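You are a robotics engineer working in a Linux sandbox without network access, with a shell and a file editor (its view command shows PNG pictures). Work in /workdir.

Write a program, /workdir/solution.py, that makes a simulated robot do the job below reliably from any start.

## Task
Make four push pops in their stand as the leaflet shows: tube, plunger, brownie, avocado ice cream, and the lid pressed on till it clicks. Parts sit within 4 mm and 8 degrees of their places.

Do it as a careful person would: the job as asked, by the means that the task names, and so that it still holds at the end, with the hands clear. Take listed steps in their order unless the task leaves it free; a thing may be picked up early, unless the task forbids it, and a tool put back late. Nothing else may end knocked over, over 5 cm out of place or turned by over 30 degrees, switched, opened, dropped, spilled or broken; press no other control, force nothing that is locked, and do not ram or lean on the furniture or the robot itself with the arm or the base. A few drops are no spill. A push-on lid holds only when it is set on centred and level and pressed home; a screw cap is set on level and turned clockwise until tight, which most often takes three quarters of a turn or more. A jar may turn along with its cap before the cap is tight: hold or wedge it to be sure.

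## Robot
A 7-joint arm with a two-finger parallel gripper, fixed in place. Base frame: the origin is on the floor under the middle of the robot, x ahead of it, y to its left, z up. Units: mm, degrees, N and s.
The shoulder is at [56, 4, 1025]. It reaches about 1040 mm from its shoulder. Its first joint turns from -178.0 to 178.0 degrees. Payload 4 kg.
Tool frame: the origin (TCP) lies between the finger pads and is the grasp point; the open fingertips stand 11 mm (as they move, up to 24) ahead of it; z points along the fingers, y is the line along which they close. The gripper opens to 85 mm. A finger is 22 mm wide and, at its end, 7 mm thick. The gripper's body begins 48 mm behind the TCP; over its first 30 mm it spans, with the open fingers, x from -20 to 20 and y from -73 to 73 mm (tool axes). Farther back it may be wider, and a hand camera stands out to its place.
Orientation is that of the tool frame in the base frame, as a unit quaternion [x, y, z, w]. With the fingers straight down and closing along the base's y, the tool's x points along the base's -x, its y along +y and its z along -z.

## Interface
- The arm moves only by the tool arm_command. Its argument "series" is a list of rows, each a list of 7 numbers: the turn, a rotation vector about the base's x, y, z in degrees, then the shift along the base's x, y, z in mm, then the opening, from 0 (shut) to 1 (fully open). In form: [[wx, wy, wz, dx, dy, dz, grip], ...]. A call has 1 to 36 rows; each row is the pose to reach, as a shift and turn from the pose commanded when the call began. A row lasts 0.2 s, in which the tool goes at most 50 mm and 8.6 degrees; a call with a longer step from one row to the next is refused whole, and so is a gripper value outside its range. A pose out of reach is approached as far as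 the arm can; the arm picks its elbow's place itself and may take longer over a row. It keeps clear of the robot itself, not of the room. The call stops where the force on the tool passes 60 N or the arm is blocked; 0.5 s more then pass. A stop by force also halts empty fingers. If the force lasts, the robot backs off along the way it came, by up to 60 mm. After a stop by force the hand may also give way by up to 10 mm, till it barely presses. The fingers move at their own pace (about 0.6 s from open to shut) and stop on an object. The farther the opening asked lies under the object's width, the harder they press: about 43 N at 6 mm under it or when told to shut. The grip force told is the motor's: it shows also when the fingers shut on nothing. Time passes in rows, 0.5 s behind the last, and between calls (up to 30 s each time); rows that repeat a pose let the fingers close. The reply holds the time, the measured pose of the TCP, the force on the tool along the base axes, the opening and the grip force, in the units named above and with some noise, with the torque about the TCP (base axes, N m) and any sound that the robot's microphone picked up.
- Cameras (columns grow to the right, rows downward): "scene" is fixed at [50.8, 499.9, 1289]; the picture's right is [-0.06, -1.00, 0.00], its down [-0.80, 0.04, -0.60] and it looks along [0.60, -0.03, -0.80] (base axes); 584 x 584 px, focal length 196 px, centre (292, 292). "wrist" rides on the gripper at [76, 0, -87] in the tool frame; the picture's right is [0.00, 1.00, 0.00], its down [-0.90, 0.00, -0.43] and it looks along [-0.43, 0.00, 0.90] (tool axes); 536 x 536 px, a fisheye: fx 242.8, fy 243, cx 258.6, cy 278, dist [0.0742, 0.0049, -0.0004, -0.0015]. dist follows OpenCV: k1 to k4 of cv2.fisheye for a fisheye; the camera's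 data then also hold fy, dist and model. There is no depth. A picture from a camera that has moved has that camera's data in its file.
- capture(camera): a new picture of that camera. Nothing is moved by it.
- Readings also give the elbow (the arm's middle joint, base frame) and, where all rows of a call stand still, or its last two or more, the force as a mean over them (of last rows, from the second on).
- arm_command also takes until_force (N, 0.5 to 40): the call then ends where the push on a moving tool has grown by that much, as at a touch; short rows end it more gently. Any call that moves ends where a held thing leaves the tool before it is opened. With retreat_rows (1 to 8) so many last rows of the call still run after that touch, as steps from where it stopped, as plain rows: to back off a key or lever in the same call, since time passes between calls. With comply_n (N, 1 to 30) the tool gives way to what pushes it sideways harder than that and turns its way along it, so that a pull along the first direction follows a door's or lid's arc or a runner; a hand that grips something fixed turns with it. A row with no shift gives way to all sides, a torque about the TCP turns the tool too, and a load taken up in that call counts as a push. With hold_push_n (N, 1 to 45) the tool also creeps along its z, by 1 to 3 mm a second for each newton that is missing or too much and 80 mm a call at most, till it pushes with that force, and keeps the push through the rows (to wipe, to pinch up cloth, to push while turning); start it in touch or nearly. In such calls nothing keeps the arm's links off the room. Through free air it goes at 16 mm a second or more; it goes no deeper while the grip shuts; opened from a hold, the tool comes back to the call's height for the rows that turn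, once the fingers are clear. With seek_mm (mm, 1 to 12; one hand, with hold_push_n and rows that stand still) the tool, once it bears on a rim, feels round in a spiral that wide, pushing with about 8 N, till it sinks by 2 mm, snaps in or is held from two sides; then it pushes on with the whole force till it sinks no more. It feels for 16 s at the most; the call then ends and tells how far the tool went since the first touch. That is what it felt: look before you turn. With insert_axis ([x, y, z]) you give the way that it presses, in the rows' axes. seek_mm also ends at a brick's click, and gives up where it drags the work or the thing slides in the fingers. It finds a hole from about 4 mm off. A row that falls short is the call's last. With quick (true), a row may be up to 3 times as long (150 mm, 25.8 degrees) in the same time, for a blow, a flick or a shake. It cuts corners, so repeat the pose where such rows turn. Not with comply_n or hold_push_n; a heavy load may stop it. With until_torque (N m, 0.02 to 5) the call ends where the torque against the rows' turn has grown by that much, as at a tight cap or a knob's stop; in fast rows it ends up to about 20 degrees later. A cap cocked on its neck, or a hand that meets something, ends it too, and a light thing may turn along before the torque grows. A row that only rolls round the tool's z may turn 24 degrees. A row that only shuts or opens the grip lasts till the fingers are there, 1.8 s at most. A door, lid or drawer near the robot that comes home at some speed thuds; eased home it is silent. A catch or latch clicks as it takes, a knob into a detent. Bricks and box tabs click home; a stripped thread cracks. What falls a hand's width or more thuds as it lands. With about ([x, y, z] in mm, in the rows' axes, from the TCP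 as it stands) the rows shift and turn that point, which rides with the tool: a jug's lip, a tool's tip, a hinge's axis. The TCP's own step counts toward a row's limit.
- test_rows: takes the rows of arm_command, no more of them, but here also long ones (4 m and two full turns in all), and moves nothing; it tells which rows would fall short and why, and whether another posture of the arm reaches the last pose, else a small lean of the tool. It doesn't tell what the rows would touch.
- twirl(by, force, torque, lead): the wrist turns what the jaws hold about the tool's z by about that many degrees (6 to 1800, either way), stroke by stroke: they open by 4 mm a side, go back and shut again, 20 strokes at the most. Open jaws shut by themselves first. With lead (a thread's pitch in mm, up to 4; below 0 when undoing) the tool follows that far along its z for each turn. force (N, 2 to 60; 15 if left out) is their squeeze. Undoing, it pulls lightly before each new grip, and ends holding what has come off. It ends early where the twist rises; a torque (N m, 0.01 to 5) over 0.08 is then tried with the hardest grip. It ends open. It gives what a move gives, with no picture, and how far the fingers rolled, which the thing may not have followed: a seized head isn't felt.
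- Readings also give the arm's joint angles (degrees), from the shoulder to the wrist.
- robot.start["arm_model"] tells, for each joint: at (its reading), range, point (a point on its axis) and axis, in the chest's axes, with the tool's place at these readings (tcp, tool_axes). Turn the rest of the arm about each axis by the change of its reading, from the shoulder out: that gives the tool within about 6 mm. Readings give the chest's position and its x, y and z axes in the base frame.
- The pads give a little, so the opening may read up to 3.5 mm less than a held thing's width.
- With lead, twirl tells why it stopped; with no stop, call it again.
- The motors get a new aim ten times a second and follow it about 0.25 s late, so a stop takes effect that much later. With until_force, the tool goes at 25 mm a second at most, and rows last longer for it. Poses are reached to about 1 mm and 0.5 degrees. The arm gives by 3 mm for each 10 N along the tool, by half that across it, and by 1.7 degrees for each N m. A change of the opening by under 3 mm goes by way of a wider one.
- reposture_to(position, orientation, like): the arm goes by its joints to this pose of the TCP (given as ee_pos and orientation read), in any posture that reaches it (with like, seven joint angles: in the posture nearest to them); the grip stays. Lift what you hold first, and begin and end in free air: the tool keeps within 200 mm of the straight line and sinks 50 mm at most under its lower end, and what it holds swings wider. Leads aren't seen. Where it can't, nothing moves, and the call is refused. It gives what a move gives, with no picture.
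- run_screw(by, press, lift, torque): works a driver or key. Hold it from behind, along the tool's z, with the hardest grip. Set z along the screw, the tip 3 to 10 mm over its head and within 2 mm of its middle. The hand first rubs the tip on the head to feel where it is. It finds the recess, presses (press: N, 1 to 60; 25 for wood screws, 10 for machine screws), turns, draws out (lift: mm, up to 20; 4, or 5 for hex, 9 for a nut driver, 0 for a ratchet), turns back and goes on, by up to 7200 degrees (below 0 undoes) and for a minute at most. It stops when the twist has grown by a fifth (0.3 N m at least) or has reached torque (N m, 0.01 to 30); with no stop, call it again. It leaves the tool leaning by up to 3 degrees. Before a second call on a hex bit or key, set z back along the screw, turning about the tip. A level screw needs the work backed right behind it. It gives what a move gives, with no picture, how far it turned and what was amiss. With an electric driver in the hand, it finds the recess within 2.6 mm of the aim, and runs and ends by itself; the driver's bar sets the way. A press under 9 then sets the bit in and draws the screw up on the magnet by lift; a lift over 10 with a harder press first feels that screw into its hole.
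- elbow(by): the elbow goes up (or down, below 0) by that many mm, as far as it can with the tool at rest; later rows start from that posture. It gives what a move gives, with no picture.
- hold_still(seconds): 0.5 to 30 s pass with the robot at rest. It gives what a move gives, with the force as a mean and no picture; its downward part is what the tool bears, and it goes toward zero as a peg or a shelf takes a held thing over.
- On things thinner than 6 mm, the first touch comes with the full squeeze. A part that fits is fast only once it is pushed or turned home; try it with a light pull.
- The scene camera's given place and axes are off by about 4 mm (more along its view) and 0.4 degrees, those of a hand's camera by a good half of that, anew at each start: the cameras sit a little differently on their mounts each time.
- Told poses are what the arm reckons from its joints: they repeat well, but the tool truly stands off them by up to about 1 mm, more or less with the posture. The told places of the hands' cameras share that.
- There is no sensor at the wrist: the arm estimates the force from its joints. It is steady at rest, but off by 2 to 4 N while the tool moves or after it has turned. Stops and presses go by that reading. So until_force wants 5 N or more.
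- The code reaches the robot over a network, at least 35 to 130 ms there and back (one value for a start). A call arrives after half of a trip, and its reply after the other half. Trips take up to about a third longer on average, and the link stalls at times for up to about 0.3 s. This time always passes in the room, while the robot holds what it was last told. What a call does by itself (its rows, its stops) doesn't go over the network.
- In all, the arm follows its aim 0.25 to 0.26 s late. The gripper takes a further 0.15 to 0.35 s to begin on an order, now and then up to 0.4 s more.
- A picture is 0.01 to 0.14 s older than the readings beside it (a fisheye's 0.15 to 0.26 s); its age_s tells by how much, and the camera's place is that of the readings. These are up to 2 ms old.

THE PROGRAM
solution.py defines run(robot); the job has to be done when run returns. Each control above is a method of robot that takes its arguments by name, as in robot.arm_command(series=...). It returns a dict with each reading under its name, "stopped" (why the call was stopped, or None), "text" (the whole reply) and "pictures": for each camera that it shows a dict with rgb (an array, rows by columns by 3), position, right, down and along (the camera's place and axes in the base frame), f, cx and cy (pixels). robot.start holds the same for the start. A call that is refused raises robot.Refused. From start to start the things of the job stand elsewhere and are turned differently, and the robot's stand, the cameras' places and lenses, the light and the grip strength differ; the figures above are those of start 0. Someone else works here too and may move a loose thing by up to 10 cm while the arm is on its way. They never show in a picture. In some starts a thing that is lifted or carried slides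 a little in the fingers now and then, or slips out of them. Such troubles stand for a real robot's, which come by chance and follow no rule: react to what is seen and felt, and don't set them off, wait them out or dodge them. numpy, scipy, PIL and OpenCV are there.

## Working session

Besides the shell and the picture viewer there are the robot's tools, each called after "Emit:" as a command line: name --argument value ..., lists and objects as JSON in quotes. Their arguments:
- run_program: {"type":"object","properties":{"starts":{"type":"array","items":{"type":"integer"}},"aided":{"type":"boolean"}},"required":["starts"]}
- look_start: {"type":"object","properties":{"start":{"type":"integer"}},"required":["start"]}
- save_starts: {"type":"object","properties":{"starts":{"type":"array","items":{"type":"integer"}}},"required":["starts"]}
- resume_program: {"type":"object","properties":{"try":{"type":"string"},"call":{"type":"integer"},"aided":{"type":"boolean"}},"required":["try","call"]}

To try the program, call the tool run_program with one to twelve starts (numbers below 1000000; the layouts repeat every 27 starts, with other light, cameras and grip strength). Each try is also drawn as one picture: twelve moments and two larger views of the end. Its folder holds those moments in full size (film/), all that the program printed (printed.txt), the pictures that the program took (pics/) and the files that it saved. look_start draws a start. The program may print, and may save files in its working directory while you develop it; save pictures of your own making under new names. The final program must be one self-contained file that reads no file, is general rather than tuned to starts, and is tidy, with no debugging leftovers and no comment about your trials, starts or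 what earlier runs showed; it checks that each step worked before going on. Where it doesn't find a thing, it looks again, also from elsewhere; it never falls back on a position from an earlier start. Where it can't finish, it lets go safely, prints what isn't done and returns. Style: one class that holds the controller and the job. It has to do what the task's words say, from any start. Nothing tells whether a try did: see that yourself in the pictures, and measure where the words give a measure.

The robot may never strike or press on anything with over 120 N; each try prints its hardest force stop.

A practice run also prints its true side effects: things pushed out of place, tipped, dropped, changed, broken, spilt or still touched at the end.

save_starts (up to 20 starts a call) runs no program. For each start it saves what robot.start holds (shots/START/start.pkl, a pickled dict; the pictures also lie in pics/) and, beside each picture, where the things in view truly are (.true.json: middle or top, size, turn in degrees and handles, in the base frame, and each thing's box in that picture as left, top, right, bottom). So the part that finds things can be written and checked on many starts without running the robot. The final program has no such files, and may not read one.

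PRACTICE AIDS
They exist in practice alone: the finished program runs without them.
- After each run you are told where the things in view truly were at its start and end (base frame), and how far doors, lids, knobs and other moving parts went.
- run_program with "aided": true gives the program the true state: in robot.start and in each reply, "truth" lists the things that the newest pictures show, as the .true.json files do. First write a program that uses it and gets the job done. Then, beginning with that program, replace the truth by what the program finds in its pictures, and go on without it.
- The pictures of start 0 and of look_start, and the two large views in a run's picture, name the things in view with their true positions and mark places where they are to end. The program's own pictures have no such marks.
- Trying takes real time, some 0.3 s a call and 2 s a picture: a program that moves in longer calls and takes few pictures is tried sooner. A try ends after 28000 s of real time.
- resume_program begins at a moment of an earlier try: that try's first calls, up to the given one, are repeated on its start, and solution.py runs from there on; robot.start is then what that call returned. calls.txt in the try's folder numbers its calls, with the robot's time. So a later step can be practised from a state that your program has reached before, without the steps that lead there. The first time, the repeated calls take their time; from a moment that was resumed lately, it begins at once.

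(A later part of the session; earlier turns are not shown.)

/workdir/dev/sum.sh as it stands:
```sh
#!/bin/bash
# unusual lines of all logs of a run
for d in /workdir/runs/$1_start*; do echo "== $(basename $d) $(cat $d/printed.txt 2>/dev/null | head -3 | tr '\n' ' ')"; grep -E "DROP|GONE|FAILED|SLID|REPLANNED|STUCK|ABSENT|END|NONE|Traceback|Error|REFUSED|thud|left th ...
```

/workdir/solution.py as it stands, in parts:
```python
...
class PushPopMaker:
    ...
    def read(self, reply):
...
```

Emit:
run_program --starts '[58,63,64,65,66,67,68,69,70,71]' --aided true

```text
start 58: the program ran to its end; ended at 1216 s after 818 calls; force stops 0; side effects: none; picture: runs/033_start58/film.png
truly, at the start (base frame, mm): push pop stand middle [435.0, -200.0, 786.0], turned -90.0 degrees; push pop tube middle [237.0, 8.0, 777.0], turned -94.0 degrees; plunger middle [213.0, -133.0, 752.0], turned -176.0 degrees; brownie round middle [413.0, -458.0, 755.0], turned 108.0 degrees; avocado ice cream round middle [282.0, -586.0, 755.0], turned 117.0 degrees; push pop tube middle [342.0, 13.0, 777.0], turned -77.0 degrees; plunger middle [229.0, -184.0, 752.0], turned -43.0 degrees; brownie round middle [539.0, -338.0, 751.0], turned -119.0 degrees; avocado ice cream round middle [435.0, -529.0, 759.0], turned 8.0 degrees; push pop tube middle [443.0, 94.0, 777.0], turned -175.0 degrees; plunger middle [279.0, -90.0, 780.0], turned -63.0 degrees; brownie round middle [343.0, -202.0, 751.0], turned -84.0 degrees; avocado ice cream round middle [412.0, -589.0, 755.0], turned -98.0 degrees; push pop tube middle [448.0, 9.0, 777.0], turned -91.0 degrees; plunger middle [319.0, -357.0, 752.0], turned 142.0 degrees; brownie round middle [522.0, -492.0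, 755.0], turned 66.0 degrees
truly, at the end (base frame, mm): push pop stand middle [435.0, -200.0, 786.0], turned -90.0 degrees; brownie round middle [434.0, -162.0, 844.0], turned 112.0 degrees; push pop tube middle [436.0, -238.0, 855.0], turned -114.0 degrees; push pop tube middle [435.0, -161.0, 855.0], turned -175.0 degrees; avocado ice cream round middle [435.0, -160.0, 870.0], turned -104.0 degrees; push pop tube middle [434.0, -86.0, 855.0], turned -92.0 degrees; plunger middle [435.0, -161.0, 797.0], turned 141.0 degrees; brownie round middle [434.0, -86.0, 844.0], turned 56.0 degrees; avocado ice cream round middle [434.0, -86.0, 870.0], turned -90.0 degrees; push pop lid middle [435.0, -313.0, 890.0], turned -81.0 degrees; push pop lid middle [436.0, -238.0, 890.0], turned -61.0 degrees; push pop lid middle [435.0, -161.0, 890.0], turned 53.0 degrees; push pop lid middle [434.0, -86.0, 890.0], turned -67.0 degrees; plunger rack middle [280.0, -199.0, 760.0], turned -90.0 degrees; chilled steel tray middle [390.0, -482.0, 744.0], turned -90.0 degrees; push pop leaflet middle [702.0, -227.0, 873.0], turned -85.0 degrees

start 63: the program ran to its end; ended at 1475 s after 1037 calls; force stops 0; side effects: none; picture: runs/033_start63/film.png
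truly, at the start (base frame, mm): push pop stand middle [449.0, 378.0, 786.0], turned -45.0 degrees; push pop tube middle [139.0, 405.0, 777.0], turned 47.0 degrees; plunger middle [210.0, 311.0, 753.0], turned -148.0 degrees; brownie round middle [719.0, 185.0, 755.0], turned -147.0 degrees; avocado ice cream round middle [500.0, 80.0, 759.0], turned -97.0 degrees; push pop tube middle [215.0, 465.0, 777.0], turned -74.0 degrees; plunger middle [317.0, 366.0, 753.0], turned 68.0 degrees; brownie round middle [278.0, 238.0, 751.0], turned -72.0 degrees; avocado ice cream round middle [663.0, 106.0, 759.0], turned -139.0 degrees; push pop tube middle [276.0, 535.0, 777.0], turned -19.0 degrees; plunger middle [404.0, 143.0, 753.0], turned 90.0 degrees; brownie round middle [569.0, 138.0, 755.0], turned 87.0 degrees; avocado ice cream round middle [627.0, 1.0, 755.0], turned -113.0 degrees; push pop tube middle [330.0, 591.0, 777.0], turned -38.0 degrees; plunger middle [457.0, 230.0, 753.0], turned -137.0 degrees; brownie round middle [500.0, 485.0, 751.0], turned -6.0 degrees
truly, at the end (base frame, mm): push pop stand middle [449.0, 378.0, 786.0], turned -45.0 degrees; push pop tube middle [529.0, 298.0, 855.0], turned 47.0 degrees; plunger middle [477.0, 352.0, 797.0], turned 39.0 degrees; brownie round middle [368.0, 458.0, 844.0], turned -145.0 degrees; push pop tube middle [477.0, 352.0, 855.0], turned -74.0 degrees; plunger middle [421.0, 406.0, 797.0], turned -125.0 degrees; brownie round middle [477.0, 353.0, 844.0], turned -59.0 degrees; push pop tube middle [368.0, 459.0, 855.0], turned -22.0 degrees; avocado ice cream round middle [367.0, 460.0, 870.0], turned -118.0 degrees; push pop tube middle [421.0, 405.0, 855.0], turned -37.0 degrees; brownie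 round middle [422.0, 405.0, 844.0], turned -17.0 degrees; avocado ice cream round middle [422.0, 404.0, 870.0], turned -142.0 degrees; push pop lid middle [477.0, 352.0, 890.0], turned -51.0 degrees; push pop lid middle [421.0, 405.0, 890.0], turned -19.0 degrees; push pop lid middle [368.0, 459.0, 890.0], turned -44.0 degrees; push pop lid middle [529.0, 298.0, 890.0], turned 9.0 degrees
At 659 s a part slipped out of the fingers.

start 64: the program ran to its end; ended at 1174 s after 838 calls; force stops 0; side effects: none; picture: runs/033_start64/film.png
truly, at the start (base frame, mm): push pop stand middle [585.0, 0.0, 786.0], turned -90.0 degrees; push pop tube middle [395.0, 208.0, 777.0], turned -177.0 degrees; plunger middle [385.0, 109.0, 753.0], turned -180.0 degrees; brownie round middle [349.0, -347.0, 751.0], turned 98.0 degrees; avocado ice cream round middle [456.0, -330.0, 759.0], turned 110.0 degrees; push pop tube middle [474.0, 219.0, 777.0], turned -3.0 degrees; plunger middle [430.0, 37.0, 780.0], turned -90.0 degrees; brownie round middle [496.0, -178.0, 751.0], turned 115.0 degrees; avocado ice cream round middle [572.0, -390.0, 755.0], turned -105.0 degrees; push pop tube middle [566.0, 236.0, 777.0], turned -73.0 degrees; plunger middle [400.0, -146.0, 753.0], turned -112.0 degrees; brownie round middle [749.0, -346.0, 751.0], turned 170.0 degrees; avocado ice cream round middle [621.0, -240.0, 759.0], turned -65.0 degrees; push pop tube middle [675.0, 229.0, 777.0], turned -62.0 degrees; plunger middle [701.0, -100.0, 752.0], turned -48.0 degrees; brownie round middle [520.0, -285.0, 755.0], turned 4.0 degrees
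truly, at the end (base frame, mm): push pop stand middle [585.0, 0.0, 786.0], turned -90.0 degrees; brownie round middle [585.0, -38.0, 844.0], turned 88.0 degrees; push pop tube middle [585.0, -37.0, 855.0], turned -2.0 degrees; plunger middle [585.0, 39.0, 797.0], turned -93.0 degrees; brownie round middle [586.0, 114.0, 844.0], turned 119.0 degrees; avocado ice cream round middle [584.0, 114.0, 870.0], turned -97.0 degrees; push pop tube middle [585.0, 115.0, 855.0], turned -74.0 degrees; plunger middle [586.0, -38.0, 797.0], turned -131.0 degrees; brownie round middle [584.0, 39.0, 844.0], turned 167.0 degrees; push pop tube middle [585.0, 39.0, 855.0], turned -62.0 degrees; avocado ice cream round middle [583.0, 39.0, 870.0], turned -83.0 degrees; push pop lid middle [585.0, 39.0, 890.0], turned -92.0 degrees; push pop lid middle [585.0, -37.0, 890.0], turned -90.0 degrees; push pop lid middle [585.0, 115.0, 890.0], turned -89.0 degrees; push pop lid middle [585.0, -113.0, 890.0], turned -91.0 degrees; plunger rack middle [430.0, 0.0, 760.0], turned -90.0 degrees

start 65: the program ran to its end; ended at 1241 s after 851 calls; force stops 0; side effects: none; picture: runs/033_start65/film.png
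truly, at the start (base frame, mm): push pop stand middle [414.0, 343.0, 786.0], turned -45.0 degrees; push pop tube middle [110.0, 356.0, 777.0], turned 1.0 degrees; plunger middle [348.0, 109.0, 752.0], turned -25.0 degrees; brownie round middle [425.0, 15.0, 751.0], turned 100.0 degrees; avocado ice cream round middle [491.0, -77.0, 755.0], turned 104.0 degrees; push pop tube middle [191.0, 446.0, 777.0], turned 89.0 degrees; plunger middle [289.0, 180.0, 752.0], turned -103.0 degrees; brownie round middle [528.0, 112.0, 755.0], turned -45.0 degrees; avocado ice cream round middle [536.0, 35.0, 759.0], turned -145.0 degrees; push pop tube middle [282.0, 524.0, 777.0], turned -54.0 degrees; plunger middle [462.0, 164.0, 753.0], turned -148.0 degrees; brownie round middle [716.0, 298.0, 751.0], turned -4.0 degrees; avocado ice cream round middle [611.0, 106.0, 759.0], turned -22.0 degrees; push pop tube middle [348.0, 708.0, 777.0], turned 40.0 degrees; plunger middle [363.0, 228.0, 753.0], turned -143.0 degrees; brownie round middle [577.0, 324.0, 751.0], turned -116.0 degrees
truly, at the end (base frame, mm): push pop stand middle [414.0, 343.0, 786.0], turned -45.0 degrees; push pop tube middle [441.0, 317.0, 855.0], turned 1.0 degrees; brownie round middle [388.0, 371.0, 844.0], turned 104.0 degrees; avocado ice cream round middle [332.0, 424.0, 870.0], turned 111.0 degrees; push pop tube middle [387.0, 370.0, 855.0], turned 90.0 degrees; plunger middle [388.0, 371.0, 797.0], turned -92.0 degrees; avocado ice cream round middle [388.0, 371.0, 870.0], turned -148.0 degrees; push pop tube middle [333.0, 424.0, 855.0], turned -53.0 degrees; plunger middle [334.0, 424.0, 797.0], turned -57.0 degrees; brownie round middle [333.0, 423.0, 844.0], turned 9.0 degrees; plunger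 middle [441.0, 316.0, 797.0], turned -56.0 degrees; push pop lid middle [494.0, 263.0, 890.0], turned -42.0 degrees; push pop lid middle [441.0, 317.0, 890.0], turned -45.0 degrees; push pop lid middle [333.0, 424.0, 890.0], turned -45.0 degrees; push pop lid middle [387.0, 370.0, 890.0], turned -19.0 degrees; plunger rack middle [304.0, 233.0, 760.0], turned -45.0 degrees

start 66: the program ran to its end; ended at 1237 s after 908 calls; force stops 0; side effects: none; picture: runs/033_start66/film.png
truly, at the start (base frame, mm): push pop stand middle [381.0, 373.0, 786.0], turned 136.0 degrees; push pop tube middle [99.0, 432.0, 777.0], turned -62.0 degrees; plunger middle [196.0, 376.0, 752.0], turned 149.0 degrees; brownie round middle [441.0, 95.0, 755.0], turned -45.0 degrees; avocado ice cream round middle [554.0, 3.0, 755.0], turned -49.0 degrees; push pop tube middle [158.0, 480.0, 777.0], turned -45.0 degrees; plunger middle [327.0, 128.0, 753.0], turned -68.0 degrees; brownie round middle [520.0, 169.0, 755.0], turned -93.0 degrees; avocado ice cream round middle [607.0, 147.0, 759.0], turned -29.0 degrees; push pop tube middle [429.0, 457.0, 777.0], turned -44.0 degrees; plunger middle [165.0, 275.0, 752.0], turned 40.0 degrees; brownie round middle [735.0, 335.0, 751.0], turned -23.0 degrees; avocado ice cream round middle [387.0, 52.0, 755.0], turned -79.0 degrees; push pop tube middle [263.0, 587.0, 777.0], turned -151.0 degrees; plunger middle [259.0, 195.0, 752.0], turned 88.0 degrees; brownie round middle [706.0, 271.0, 751.0], turned 137.0 degrees
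truly, at the end (base frame, mm): push pop stand middle [381.0, 373.0, 786.0], turned 136.0 degrees; brownie round middle [299.0, 454.0, 844.0], turned -34.0 degrees; avocado ice cream round middle [299.0, 452.0, 870.0], turned -51.0 degrees; push pop tube middle [407.0, 347.0, 855.0], turned -45.0 degrees; plunger middle [408.0, 346.0, 797.0], turned -78.0 degrees; avocado ice cream round middle [354.0, 400.0, 870.0], turned -28.0 degrees; push pop tube middle [354.0, 400.0, 855.0], turned -43.0 degrees; plunger middle [353.0, 400.0, 797.0], turned 54.0 degrees; brownie round middle [354.0, 400.0, 844.0], turned -23.0 degrees; push pop tube middle [299.0, 453.0, 855.0], turned -150.0 degrees; brownie round middle [407.0, 347.0, 844.0], turned 140.0 degrees; push pop lid middle [462.0, 294.0, 890.0], turned -45.0 degrees; push pop lid middle [407.0, 347.0, 890.0], turned -60.0 degrees; push pop lid middle [299.0, 453.0, 890.0], turned 128.0 degrees; push pop lid middle [354.0, 400.0, 890.0], turned -36.0 degrees; plunger rack middle [297.0, 267.0, 760.0], turned -53.0 degrees

start 67: the program ran to its end; ended at 1338 s after 975 calls; force stops 0; side effects: none; picture: runs/033_start67/film.png
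truly, at the start (base frame, mm): push pop stand middle [402.0, 329.0, 786.0], turned -43.0 degrees; push pop tube middle [144.0, 343.0, 777.0], turned 89.0 degrees; plunger middle [227.0, 311.0, 780.0], turned -45.0 degrees; brownie round middle [617.0, 189.0, 755.0], turned -143.0 degrees; avocado ice cream round middle [441.0, -6.0, 755.0], turned 78.0 degrees; push pop tube middle [199.0, 422.0, 777.0], turned -46.0 degrees; plunger middle [434.0, 196.0, 753.0], turned -98.0 degrees; brownie round middle [244.0, 188.0, 751.0], turned 80.0 degrees; avocado ice cream round middle [609.0, 86.0, 759.0], turned 33.0 degrees; push pop tube middle [323.0, 560.0, 777.0], turned 56.0 degrees; plunger middle [316.0, 278.0, 752.0], turned 19.0 degrees; brownie round middle [756.0, 243.0, 751.0], turned -93.0 degrees; avocado ice cream round middle [536.0, 147.0, 759.0], turned 105.0 degrees; push pop tube middle [323.0, 675.0, 777.0], turned 71.0 degrees; plunger middle [368.0, 116.0, 752.0], turned -118.0 degrees; brownie round middle [513.0, 408.0, 751.0], turned 119.0 degrees
truly, at the end (base frame, mm): push pop stand middle [402.0, 329.0, 786.0], turned -43.0 degrees; push pop tube middle [430.0, 304.0, 855.0], turned 88.0 degrees; push pop tube middle [318.0, 407.0, 855.0], turned -47.0 degrees; brownie round middle [374.0, 355.0, 844.0], turned 75.0 degrees; push pop tube middle [373.0, 355.0, 855.0], turned 55.0 degrees; plunger middle [429.0, 304.0, 797.0], turned -132.0 degrees; brownie round middle [318.0, 408.0, 844.0], turned -97.0 degrees; avocado ice cream round middle [372.0, 355.0, 870.0], turned 97.0 degrees; push pop tube middle [485.0, 252.0, 855.0], turned 48.0 degrees; plunger middle [374.0, 354.0, 797.0], turned -111.0 degrees; avocado ice cream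 round middle [318.0, 407.0, 870.0], turned -38.0 degrees; push pop lid middle [485.0, 252.0, 890.0], turned -38.0 degrees; push pop lid middle [373.0, 355.0, 890.0], turned -41.0 degrees; push pop lid middle [318.0, 407.0, 890.0], turned -37.0 degrees; push pop lid middle [430.0, 304.0, 890.0], turned -34.0 degrees; plunger rack middle [303.0, 232.0, 760.0], turned -46.0 degrees

start 68: the program ran to its end; ended at 1359 s after 901 calls; force stops 0; side effects: none; picture: runs/033_start68/film.png
truly, at the start (base frame, mm): push pop stand middle [503.0, -95.0, 786.0], turned 99.0 degrees; push pop tube middle [378.0, 128.0, 777.0], turned -79.0 degrees; plunger middle [382.0, 46.0, 759.0], turned -94.0 degrees; brownie round middle [379.0, -344.0, 755.0], turned -90.0 degrees; avocado ice cream round middle [379.0, -420.0, 759.0], turned -90.0 degrees; push pop tube middle [453.0, 127.0, 777.0], turned -94.0 degrees; plunger middle [306.0, 23.0, 753.0], turned 160.0 degrees; brownie round middle [312.0, -203.0, 751.0], turned 107.0 degrees; avocado ice cream round middle [532.0, -491.0, 755.0], turned -88.0 degrees; push pop tube middle [557.0, 140.0, 777.0], turned -81.0 degrees; plunger middle [380.0, -136.0, 780.0], turned -90.0 degrees; brownie round middle [309.0, -311.0, 751.0], turned 81.0 degrees; avocado ice cream round middle [706.0, -461.0, 755.0], turned -139.0 degrees; push pop tube middle [641.0, 37.0, 777.0], turned -80.0 degrees; plunger middle [318.0, -132.0, 753.0], turned 173.0 degrees; brownie round middle [449.0, -407.0, 755.0], turned 49.0 degrees
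truly, at the end (base frame, mm): push pop stand middle [503.0, -95.0, 786.0], turned 99.0 degrees; brownie round middle [485.0, 18.0, 844.0], turned -91.0 degrees; push pop tube middle [485.0, 18.0, 855.0], turned -95.0 degrees; brownie round middle [499.0, -57.0, 844.0], turned 112.0 degrees; push pop tube middle [510.0, -132.0, 855.0], turned -72.0 degrees; avocado ice cream round middle [485.0, 17.0, 870.0], turned -137.0 degrees; push pop tube middle [498.0, -57.0, 855.0], turned -80.0 degrees; plunger middle [498.0, -58.0, 797.0], turned -169.0 degrees; avocado ice cream round middle [498.0, -57.0, 870.0], turned -72.0 degrees; push pop lid middle [521.0, -208.0, 890.0], turned -91.0 degrees; push pop lid middle [485.0, 18.0, 890.0], turned -95.0 degrees; push pop lid middle [498.0, -57.0, 890.0], turned -90.0 degrees; push pop lid middle [510.0, -132.0, 890.0], turned 56.0 degrees; plunger rack middle [380.0, -100.0, 760.0], turned -90.0 degrees; chilled steel tray middle [490.0, -382.0, 744.0], turned -90.0 degrees; push pop leaflet middle [801.0, -111.0, 873.0], turned -90.0 degrees
At 240 s a part slipped out of the fingers.

start 69: the program ran to its end; ended at 1234 s after 881 calls; force stops 0; side effects: none; picture: runs/033_start69/film.png
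truly, at the start (base frame, mm): push pop stand middle [269.0, 475.0, 786.0], turned -43.0 degrees; push pop tube middle [-16.0, 508.0, 777.0], turned -120.0 degrees; plunger middle [262.0, 360.0, 752.0], turned 12.0 degrees; brownie round middle [228.0, 216.0, 751.0], turned -126.0 degrees; avocado ice cream round middle [613.0, 515.0, 755.0], turned 35.0 degrees; push pop tube middle [50.0, 545.0, 777.0], turned -48.0 degrees; plunger middle [131.0, 320.0, 753.0], turned -133.0 degrees; brownie round middle [537.0, 203.0, 751.0], turned 27.0 degrees; avocado ice cream round middle [180.0, 262.0, 755.0], turned 137.0 degrees; push pop tube middle [124.0, 641.0, 777.0], turned -52.0 degrees; plunger middle [165.0, 412.0, 776.0], turned 92.0 degrees; brownie round middle [397.0, 270.0, 755.0], turned 28.0 degrees; avocado ice cream round middle [381.0, 161.0, 759.0], turned -69.0 degrees; push pop tube middle [324.0, 562.0, 777.0], turned 154.0 degrees; plunger middle [54.0, 365.0, 749.0], turned 133.0 degrees; brownie round middle [642.0, 401.0, 751.0], turned -40.0 degrees
truly, at the end (base frame, mm): push pop stand middle [269.0, 475.0, 786.0], turned -43.0 degrees; push pop tube middle [353.0, 397.0, 855.0], turned -121.0 degrees; plunger middle [297.0, 449.0, 797.0], turned 34.0 degrees; brownie round middle [239.0, 500.0, 844.0], turned -116.0 degrees; avocado ice cream round middle [185.0, 553.0, 870.0], turned 49.0 degrees; push pop tube middle [296.0, 448.0, 855.0], turned -48.0 degrees; brownie round middle [184.0, 552.0, 844.0], turned 33.0 degrees; avocado ice cream round middle [241.0, 500.0, 870.0], turned 141.0 degrees; push pop tube middle [185.0, 552.0, 855.0], turned -51.0 degrees; plunger middle [240.0, 500.0, 797.0], turned 97.0 degrees; push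 pop tube middle [241.0, 500.0, 855.0], turned 155.0 degrees; brownie round middle [297.0, 448.0, 844.0], turned -36.0 degrees; push pop lid middle [241.0, 500.0, 890.0], turned -53.0 degrees; push pop lid middle [185.0, 552.0, 890.0], turned -71.0 degrees; push pop lid middle [296.0, 448.0, 890.0], turned -53.0 degrees; push pop lid middle [353.0, 397.0, 890.0], turned 159.0 degrees

start 70: the program ran to its end; ended at 1197 s after 832 calls; force stops 0; side effects: none; picture: runs/033_start70/film.png
truly, at the start (base frame, mm): push pop stand middle [414.0, 414.0, 786.0], turned -45.0 degrees; push pop tube middle [123.0, 460.0, 777.0], turned -87.0 degrees; plunger middle [231.0, 421.0, 753.0], turned 90.0 degrees; brownie round middle [417.0, 276.0, 751.0], turned -131.0 degrees; avocado ice cream round middle [540.0, 63.0, 759.0], turned -46.0 degrees; push pop tube middle [199.0, 499.0, 777.0], turned -155.0 degrees; plunger middle [585.0, 383.0, 752.0], turned -100.0 degrees; brownie round middle [610.0, 144.0, 755.0], turned 111.0 degrees; avocado ice cream round middle [494.0, 115.0, 759.0], turned 98.0 degrees; push pop tube middle [264.0, 567.0, 777.0], turned 115.0 degrees; plunger middle [319.0, 238.0, 770.0], turned 23.0 degrees; brownie round middle [789.0, 264.0, 751.0], turned 52.0 degrees; avocado ice cream round middle [640.0, 236.0, 759.0], turned -96.0 degrees; push pop tube middle [331.0, 626.0, 777.0], turned -41.0 degrees; plunger middle [356.0, 167.0, 753.0], turned 52.0 degrees; brownie round middle [500.0, 477.0, 751.0], turned -5.0 degrees
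truly, at the end (base frame, mm): push pop stand middle [414.0, 414.0, 786.0], turned -45.0 degrees; push pop tube middle [495.0, 333.0, 855.0], turned -88.0 degrees; plunger middle [388.0, 441.0, 797.0], turned -79.0 degrees; brownie round middle [387.0, 441.0, 844.0], turned -109.0 degrees; avocado ice cream round middle [334.0, 494.0, 870.0], turned -37.0 degrees; push pop tube middle [440.0, 387.0, 855.0], turned -170.0 degrees; brownie round middle [495.0, 332.0, 844.0], turned 103.0 degrees; push pop tube middle [333.0, 494.0, 855.0], turned 115.0 degrees; plunger middle [440.0, 387.0, 797.0], turned 27.0 degrees; brownie round middle [333.0, 494.0, 844.0], turned 42.0 degrees; avocado ice cream round middle [495.0, 334.0, 870.0], turned -102.0 degrees; push pop tube middle [387.0, 441.0, 855.0], turned -41.0 degrees; brownie round middle [440.0, 387.0, 844.0], turned -11.0 degrees; avocado ice cream round middle [387.0, 441.0, 870.0], turned 172.0 degrees; push pop lid middle [440.0, 387.0, 890.0], turned -45.0 degrees; push pop lid middle [387.0, 441.0, 890.0], turned -45.0 degrees

start 71: the program ran to its end; ended at 1206 s after 826 calls; force stops 0; side effects: none; picture: runs/033_start71/film.png
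truly, at the start (base frame, mm): push pop stand middle [449.0, -378.0, 786.0], turned -135.0 degrees; push pop tube middle [367.0, -146.0, 777.0], turned -138.0 degrees; plunger middle [589.0, 63.0, 753.0], turned 135.0 degrees; brownie round middle [150.0, -475.0, 755.0], turned 159.0 degrees; avocado ice cream round middle [112.0, -589.0, 755.0], turned -112.0 degrees; push pop tube middle [536.0, -168.0, 777.0], turned -128.0 degrees; plunger middle [395.0, -288.0, 752.0], turned 138.0 degrees; brownie round middle [304.0, -393.0, 751.0], turned 142.0 degrees; avocado ice cream round middle [55.0, -541.0, 755.0], turned 51.0 degrees; push pop tube middle [654.0, -278.0, 777.0], turned 78.0 degrees; plunger middle [173.0, -329.0, 751.0], turned 69.0 degrees; brownie round middle [422.0, -543.0, 751.0], turned -119.0 degrees; avocado ice cream round middle [217.0, -599.0, 759.0], turned -135.0 degrees; push pop tube middle [702.0, -220.0, 777.0], turned -44.0 degrees; plunger middle [470.0, -488.0, 752.0], turned 37.0 degrees; brownie round middle [301.0, -547.0, 755.0], turned 14.0 degrees
truly, at the end (base frame, mm): push pop stand middle [449.0, -378.0, 786.0], turned -135.0 degrees; push pop tube middle [422.0, -405.0, 855.0], turned -139.0 degrees; brownie round middle [476.0, -352.0, 844.0], turned 160.0 degrees; avocado ice cream round middle [477.0, -352.0, 870.0], turned -112.0 degrees; push pop tube middle [476.0, -352.0, 855.0], turned -126.0 degrees; plunger middle [477.0, -352.0, 797.0], turned 161.0 degrees; brownie round middle [422.0, -404.0, 844.0], turned 155.0 degrees; avocado ice cream round middle [531.0, -298.0, 870.0], turned 46.0 degrees; push pop tube middle [530.0, -297.0, 855.0], turned 77.0 degrees; plunger middle [422.0, -405.0,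 797.0], turned 178.0 degrees; brownie round middle [532.0, -298.0, 844.0], turned 9.0 degrees; push pop lid middle [422.0, -405.0, 890.0], turned -95.0 degrees; push pop lid middle [476.0, -352.0, 890.0], turned -150.0 degrees; push pop lid middle [369.0, -459.0, 890.0], turned 28.0 degrees; push pop lid middle [530.0, -297.0, 890.0], turned 44.0 degrees; plunger rack middle [339.0, -269.0, 760.0], turned -135.0 degrees
```

```bash
cd /workdir; dev/sum.sh 033 140 | grep -v "pick #\|SLID"
```

```text
== 033_start58 
END [5, 5, 5, 5] calls 818 t 1216.0 real 1675 MB 351
== 033_start63 At 659 s a part slipped out of the fingers. 
  GONE #49 tube [-11.9 232.1 776.9] [1.0, -0.05, 1.21] z 812 t[-28.8   5.7 777. ]/0
  #448 arm_command ['stopped in row 31: the held thing left the tool; the commanded pose is now the measured one'] z 1005.3 F [1.2, 0.9, -0.
  bring #448 FAILED w 30.7
  seat #523 plunger 0 ABSENT t[  0.5  -1.1 855. ]/0 p[  0.5  -1.1 797. ]/0
  seat #535 plunger 1 ABSENT t[  0.6  -0.8 855. ]/0
  seat #547 plunger 2 ABSENT p[  0.7  -0.4 797. ]/0 t[  0.7  -0.4 855. ]/0
  seat #559 plunger 3 STUCK [ 12.5  -8.4 902.7] tilt 59 sc 0.65 t[  0.8  -1.4 855. ]/0 p[  0.8  -1.4 797. ]/0
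END [5, 5, 5, 5] calls 1037 t 1474.6 real 2174 MB 361
== 033_start64 
END [5, 5, 5, 5] calls 838 t 1174.2 real 1576 MB 351
== 033_start65 
END [5, 5, 5, 5] calls 851 t 1241.3 real 1694 MB 349
== 033_start66 
  GONE #540 brownie [ 220.5 -280.6  751. ] [1.0, 0.01, 0.0] z 772 
END [5, 5, 5, 5] calls 908 t 1237.4 real 1727 MB 348
== 033_start67 
  GONE #430 plunger [ 123.5 -120.7  761.6] [1.0, -0.01, 0.0] z 772 
END [5, 5, 5, 5] calls 975 t 1338.0 real 1949 MB 352
== 033_start68 At 240 s a part slipped out of the fingers. 
  #151 arm_command ['stopped in row 9: the held thing left the tool; the commanded pose is now the measured one'] z 937.2 F [-0.4, 0.4, 1.4]
  bring #151 FAILED w 38.0
  GONE #478 brownie [-103.2 -299.8  755. ] [1.0, 0.0, 0.0] z 774 
END [5, 5, 5, 5] calls 901 t 1358.7 real 1881 MB 349
== 033_start69 
  #239 REFUSED reposture_to it found no way there; nothing moved
  #252 REFUSED reposture_to it found no way there; nothing moved
  #323 REFUSED reposture_to it found no way there; nothing moved
  #335 REFUSED reposture_to it found no way there; nothing moved
  #400 REFUSED reposture_to it found no way there; nothing moved
  #413 REFUSED reposture_to it found no way there; nothing moved
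END [5, 5, 5, 5] calls 881 t 1234.0 real 1709 MB 352
== 033_start70 
END [5, 5, 5, 5] calls 832 t 1197.3 real 1641 MB 349
== 033_start71 
END [5, 5, 5, 5] calls 826 t 1206.1 real 1629 MB 364
```

```bash
cd /workdir && rm -rf dev/src_v5; cp -r src dev/src_v5; python dev/sitstats.py 33 | cut -c1-170; sed -n '76,131p;194,250p' src/40_see.py; cat src/*.py > /tmp/final.py; python -m pyflakes /tmp/final.py 2>&1 | head; df -h /workdir | tail -1
```

```text
('brownie', 'ok', 'seated') 40 e [0.73 0.74 0.75 0.77 0.79] c [0.93 0.93 0.93 0.93 0.93] off [0.1 0.6 2.4]
('ice cream', 'ok', 'seated') 30 e [0.75 0.75 0.77 0.77 0.79] c [0.93 0.93 0.93 0.93 0.93] off [0.2 1.1 2.2]
('ice cream', 'ok', 'unlisted') 10 e [0.76 0.76 0.76 0.78 0.78] c [0.93 0.93 0.93 0.93 0.93] off [0.2 0.6 1.8]
('lid', 'ok', 'unlisted') 40 e [0.77 0.78 0.78 0.79 0.81] c [0.93 0.93 0.93 0.93 0.93] off [0.1 0.5 1.7]
('plunger', 'ABSENT', 'seated') 2 e [0.75 0.75 0.75 0.75 0.75] c [1.07 1.07 1.07 1.07 1.07] off [0.4 0.8 1.1]
('plunger', 'ABSENT', 'unlisted') 1 e [0.54 0.54 0.54 0.54 0.54] c [0.46 0.46 0.46 0.46 0.46] off [3.8 3.8 3.8]
('plunger', 'STUCK', 'seated') 1 e [0.53 0.53 0.53 0.53 0.53] c [1.07 1.07 1.07 1.07 1.07] off [0.3 0.3 0.3]
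('plunger', 'ok', 'seated') 40 e [0.62 0.64 0.74 0.78 0.8 ] c [1.07 1.07 1.07 1.07 1.07] off [0.1 0.7 1.5]
('tube', 'ok', 'seated') 40 e [0.63 0.63 0.63 0.65 0.68] c [0.7  0.75 0.82 0.94 1.27] off [0.  0.3 1. ]
                                  for half in ([34, 158, SOCKET_FLOOR - TABLE], [48, 165, 14])]

    def sight_stand(self, views):
        """Place the stand roughly by its colour."""
        grid = level_grid(self.shoulder, 0.0, (-300, 1000), (-900, 900), 10)
        pink = np.max([mosaic([view], [likeness(view, "stand")], grid + 805 * UP) for view in views], 0)
        score, centre, yaw = best_placing(grid, [(pink, border(18, 150)), (-pink, border(75, 200))], range(-90, 90, 3))
        if score > 0.2:
            self.set_stand(centre, yaw)
        return score > 0.2

    def find_stand(self, views):
        """Place the stand by the rims of its sockets."""
        grid = level_grid(self.stand.centre, self.stand.yaw, (-200, 200), (-300, 300), 2)
        pink = mosaic(views, [likeness(view, "stand") for view in views], grid + SOCKET_FLOOR * UP)
        lines = mosaic(views, [length(view.edges) for view in views], grid + SOCKET_RIM * UP)
        rims = circle(SOCKETS[:, None] * [0, 1, 0], UP, 28.7, 40)[0].reshape(-1, 3)
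        score, centre, yaw = best_placing(grid, [(pink, border(31, 154)), (-pink, border(46, 170)), (2 * lines, rims)],
                                          self.stand.yaw + np.arange(-24, 24, 0.75))
        if score > 1.2:
            self.set_stand(centre, yaw)
        return score > 1.2

    def socket_edges(self, shift, swell):
        """The sockets' holes and rims, with the stand moved by (x, y, yaw) and their radii swollen."""
        middles = self.stand.centre + [*shift[:2], 0] + SOCKETS[:, None] * heading(self.stand.yaw + 90 + shift[2])
        circles = [circle(middles + height * UP, np.tile(UP, (4, 1)), radius, 24) for height, radius in
                   ((SOCKET_FLOOR, 8.9 + swell[0]), (SOCKET_RIM, 27.2 - swell[1]), (SOCKET_RIM, 30.2 + swell[1]))]
        return [np.concatenate(column, 1).reshape(-1, 3) for column in zip(*circles)] + [True]

    def calibrate(self, views):
        """Fit the stand's place and the camera's place on its mount together."""
        def model(x):
            edges = self.socket_edges(x[6:9], x[9:])
            return [(Record(**{**vars(view), "eye": view.told_eye + x[:3] @ view.told_axes,
                               "axes": turn(x[3:6]) @ view.told_axes}), *edges) for view in views]

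        def middles(x):
            return np.concatenate([project(*shown[:2]).reshape(4, -1, 2).mean(1) for shown in model(x)])

        spread = np.array([8, 8, 8, 1, 1, 1, 20, 20, 5, 0.3, 0.3])
        shifts = np.float32(np.mgrid[-14:15, -14:15].reshape(2, -1).T)
        support = []
        for view, points, tangents, _ in model(0 * spread):
            pixels, normals = trace(view, points, tangents)
            shifted = edge_support(view, pixels + shifts[:, None], normals) * in_sight(view, points, pixels)
            support.extend(shifted.reshape(len(shifts), 4, -1).mean(2).T)
        gaps, clear = shifts[np.argmax(support, 1)], np.max(support, 1) > 0.35
        slopes = np.stack([(middles(0.05 * step) - middles(0 * step))[clear].ravel() / 0.05 for step in np.eye(11)], 1)
        rough = robust_step(slopes, gaps[clear].ravel(), 1, 0 * spread, spread, (30, 8, 4, 2, 1, 1))
        x = rough + fit_edges(lambda step: model(rough + step), spread, (1.5, 1.5, 1.5, 1, 1))
        self.mount_error = x[:6]
        self.set_stand(self.stand.centre + [x[6], x[7], 0], self.stand.yaw + x[8])
        for view in views:
            self.situate(view)

        for place in grid[::5, ::5][(filled & unknown)[::5, ::5]]:
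            if distance(place + (RACK_TOP + 30) * UP, known) > 15:
                self.fixtures["clutter"].append(Record(centre=place + TABLE * UP, axis=UP, half=np.array([22.0, 80.0])))

    def stand_edges(self, view):
        """A view without what fills the tubes, and points and tangents on the stand's plate and sockets."""
        view = Record(**vars(view))
        for part in (part for parts in self.seated for part in parts[1:]):
            hide(view, part)
        plate, rims = top_edges(self.fixtures["stand"][0]), self.socket_edges(np.zeros(3), np.zeros(2))
        shown = np.concatenate([np.arange(72) >= (24 if parts else 0) for parts in self.seated])
        return view, *(np.vstack([plate[index], rims[index][shown]]) for index in (0, 1))

    def stand_shift(self, view):
        """How far the stand seems shifted in this view; None if it is not about where it was."""
        view, points, tangents = self.stand_edges(view)
        shift = fit_edges(lambda x: [(view, points + x, tangents, True)], [2, 2, 0.5], (3, 2, 1.5, 1.5))
        pixels, normals = trace(view, points + shift, tangents)
        seen = in_sight(view, points + shift, pixels)
        support = edge_support(view, pixels, normals)[seen].sum() / (seen.sum() + 1)
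        return shift if support > 0.27 and length(shift) < 2.5 else None

    def fit_stand(self, views):
        """Set the stand exactly by its edges."""
        edges, centre = [self.stand_edges(view) for view in views], self.stand.centre
        x = match_edges(lambda x: [(view, centre + x[:2] @ LEVEL + (points - centre) @ turn(-x[2] * UP), tangents, True)
                                   for view, points, tangents in edges],
                        self.random.normal(size=(400, 3)) * [3, 3, 0.6])
        self.set_stand(centre + x, self.stand.yaw + x[2])

    # The parts

    def parts(self):
        return self.loose + sum(self.seated, [])

    def guesses(self, kind, seed):
        """Random poses of a part near a point; below the stand's top, most are as it would rest on the table."""
        low = seed[2] < SOCKET_FLOOR
        count = 900 if low and kind != "plunger" else 2400
        axis = unit(self.random.normal(size=(count, 3)))
        if low and kind == "plunger":
            axis[::3], axis[1::12] = unit(unit(axis[::3] * [1, 1, 0]) + 0.28 * UP), -UP
        elif low:
            axis[::3], axis[1::3] = unit(axis[::3] * [1, 1, 0]), UP
        centre = seed + self.random.normal(size=(count, 3)) * [6, 6, 8]
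        _, half, radius = SHAPES[kind][0]
        if low:
            centre += axis * self.random.uniform(-0.7, 0.7, (count, 1)) * half
            centre[::2, 2] = TABLE + 1 + (half * np.abs(axis[:, 2]) + radius * length(axis[:, :2]))[::2]
        return centre, axis

    def plausibility(self, views, kind, centre, axis):
        """Resemblance, less a charge for sinking into what bears the part, or for floating."""
        edges, inside, outside = resemblance(views, kind, centre, axis)
        points, contrast = corners(kind, centre, axis), ramp(inside - outside, 0, 0.5)
        if kind in PALE:
            contrast[margin(centre, self.tray) > -10] *= 0.5
python3.13: No module named pyflakes
/dev/vda        252G   12G   70G  15% /
```

```bash
cd /workdir && cat src/*.py > solution.py && python - <<'E'
import ast,re
s=open('solution.py').read(); t=ast.parse(s)
names=[n.name for n in ast.walk(t) if isinstance(n,ast.FunctionDef)]+[x.id for n in t.body if isinstance(n,ast.Assign) for tg in n.targets for x in ast.walk(tg) if isinstance(x,ast.Name)]
print([n for n in names if len(re.findall(r'\b'+n+r'\b',s))<2]); print(re.findall(r'.*(?:open\(|truth|pickle|import ).*',s))
E
md5sum solution.py; wc -l solution.py
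```

```text
['run', '__init__']
['from types import SimpleNamespace as Record', 'import cv2', 'import numpy as np', 'from scipy.spatial.transform import Rotation']
df29f85418ea5688bf7530ee1fc996bf  solution.py
1824 solution.py
```

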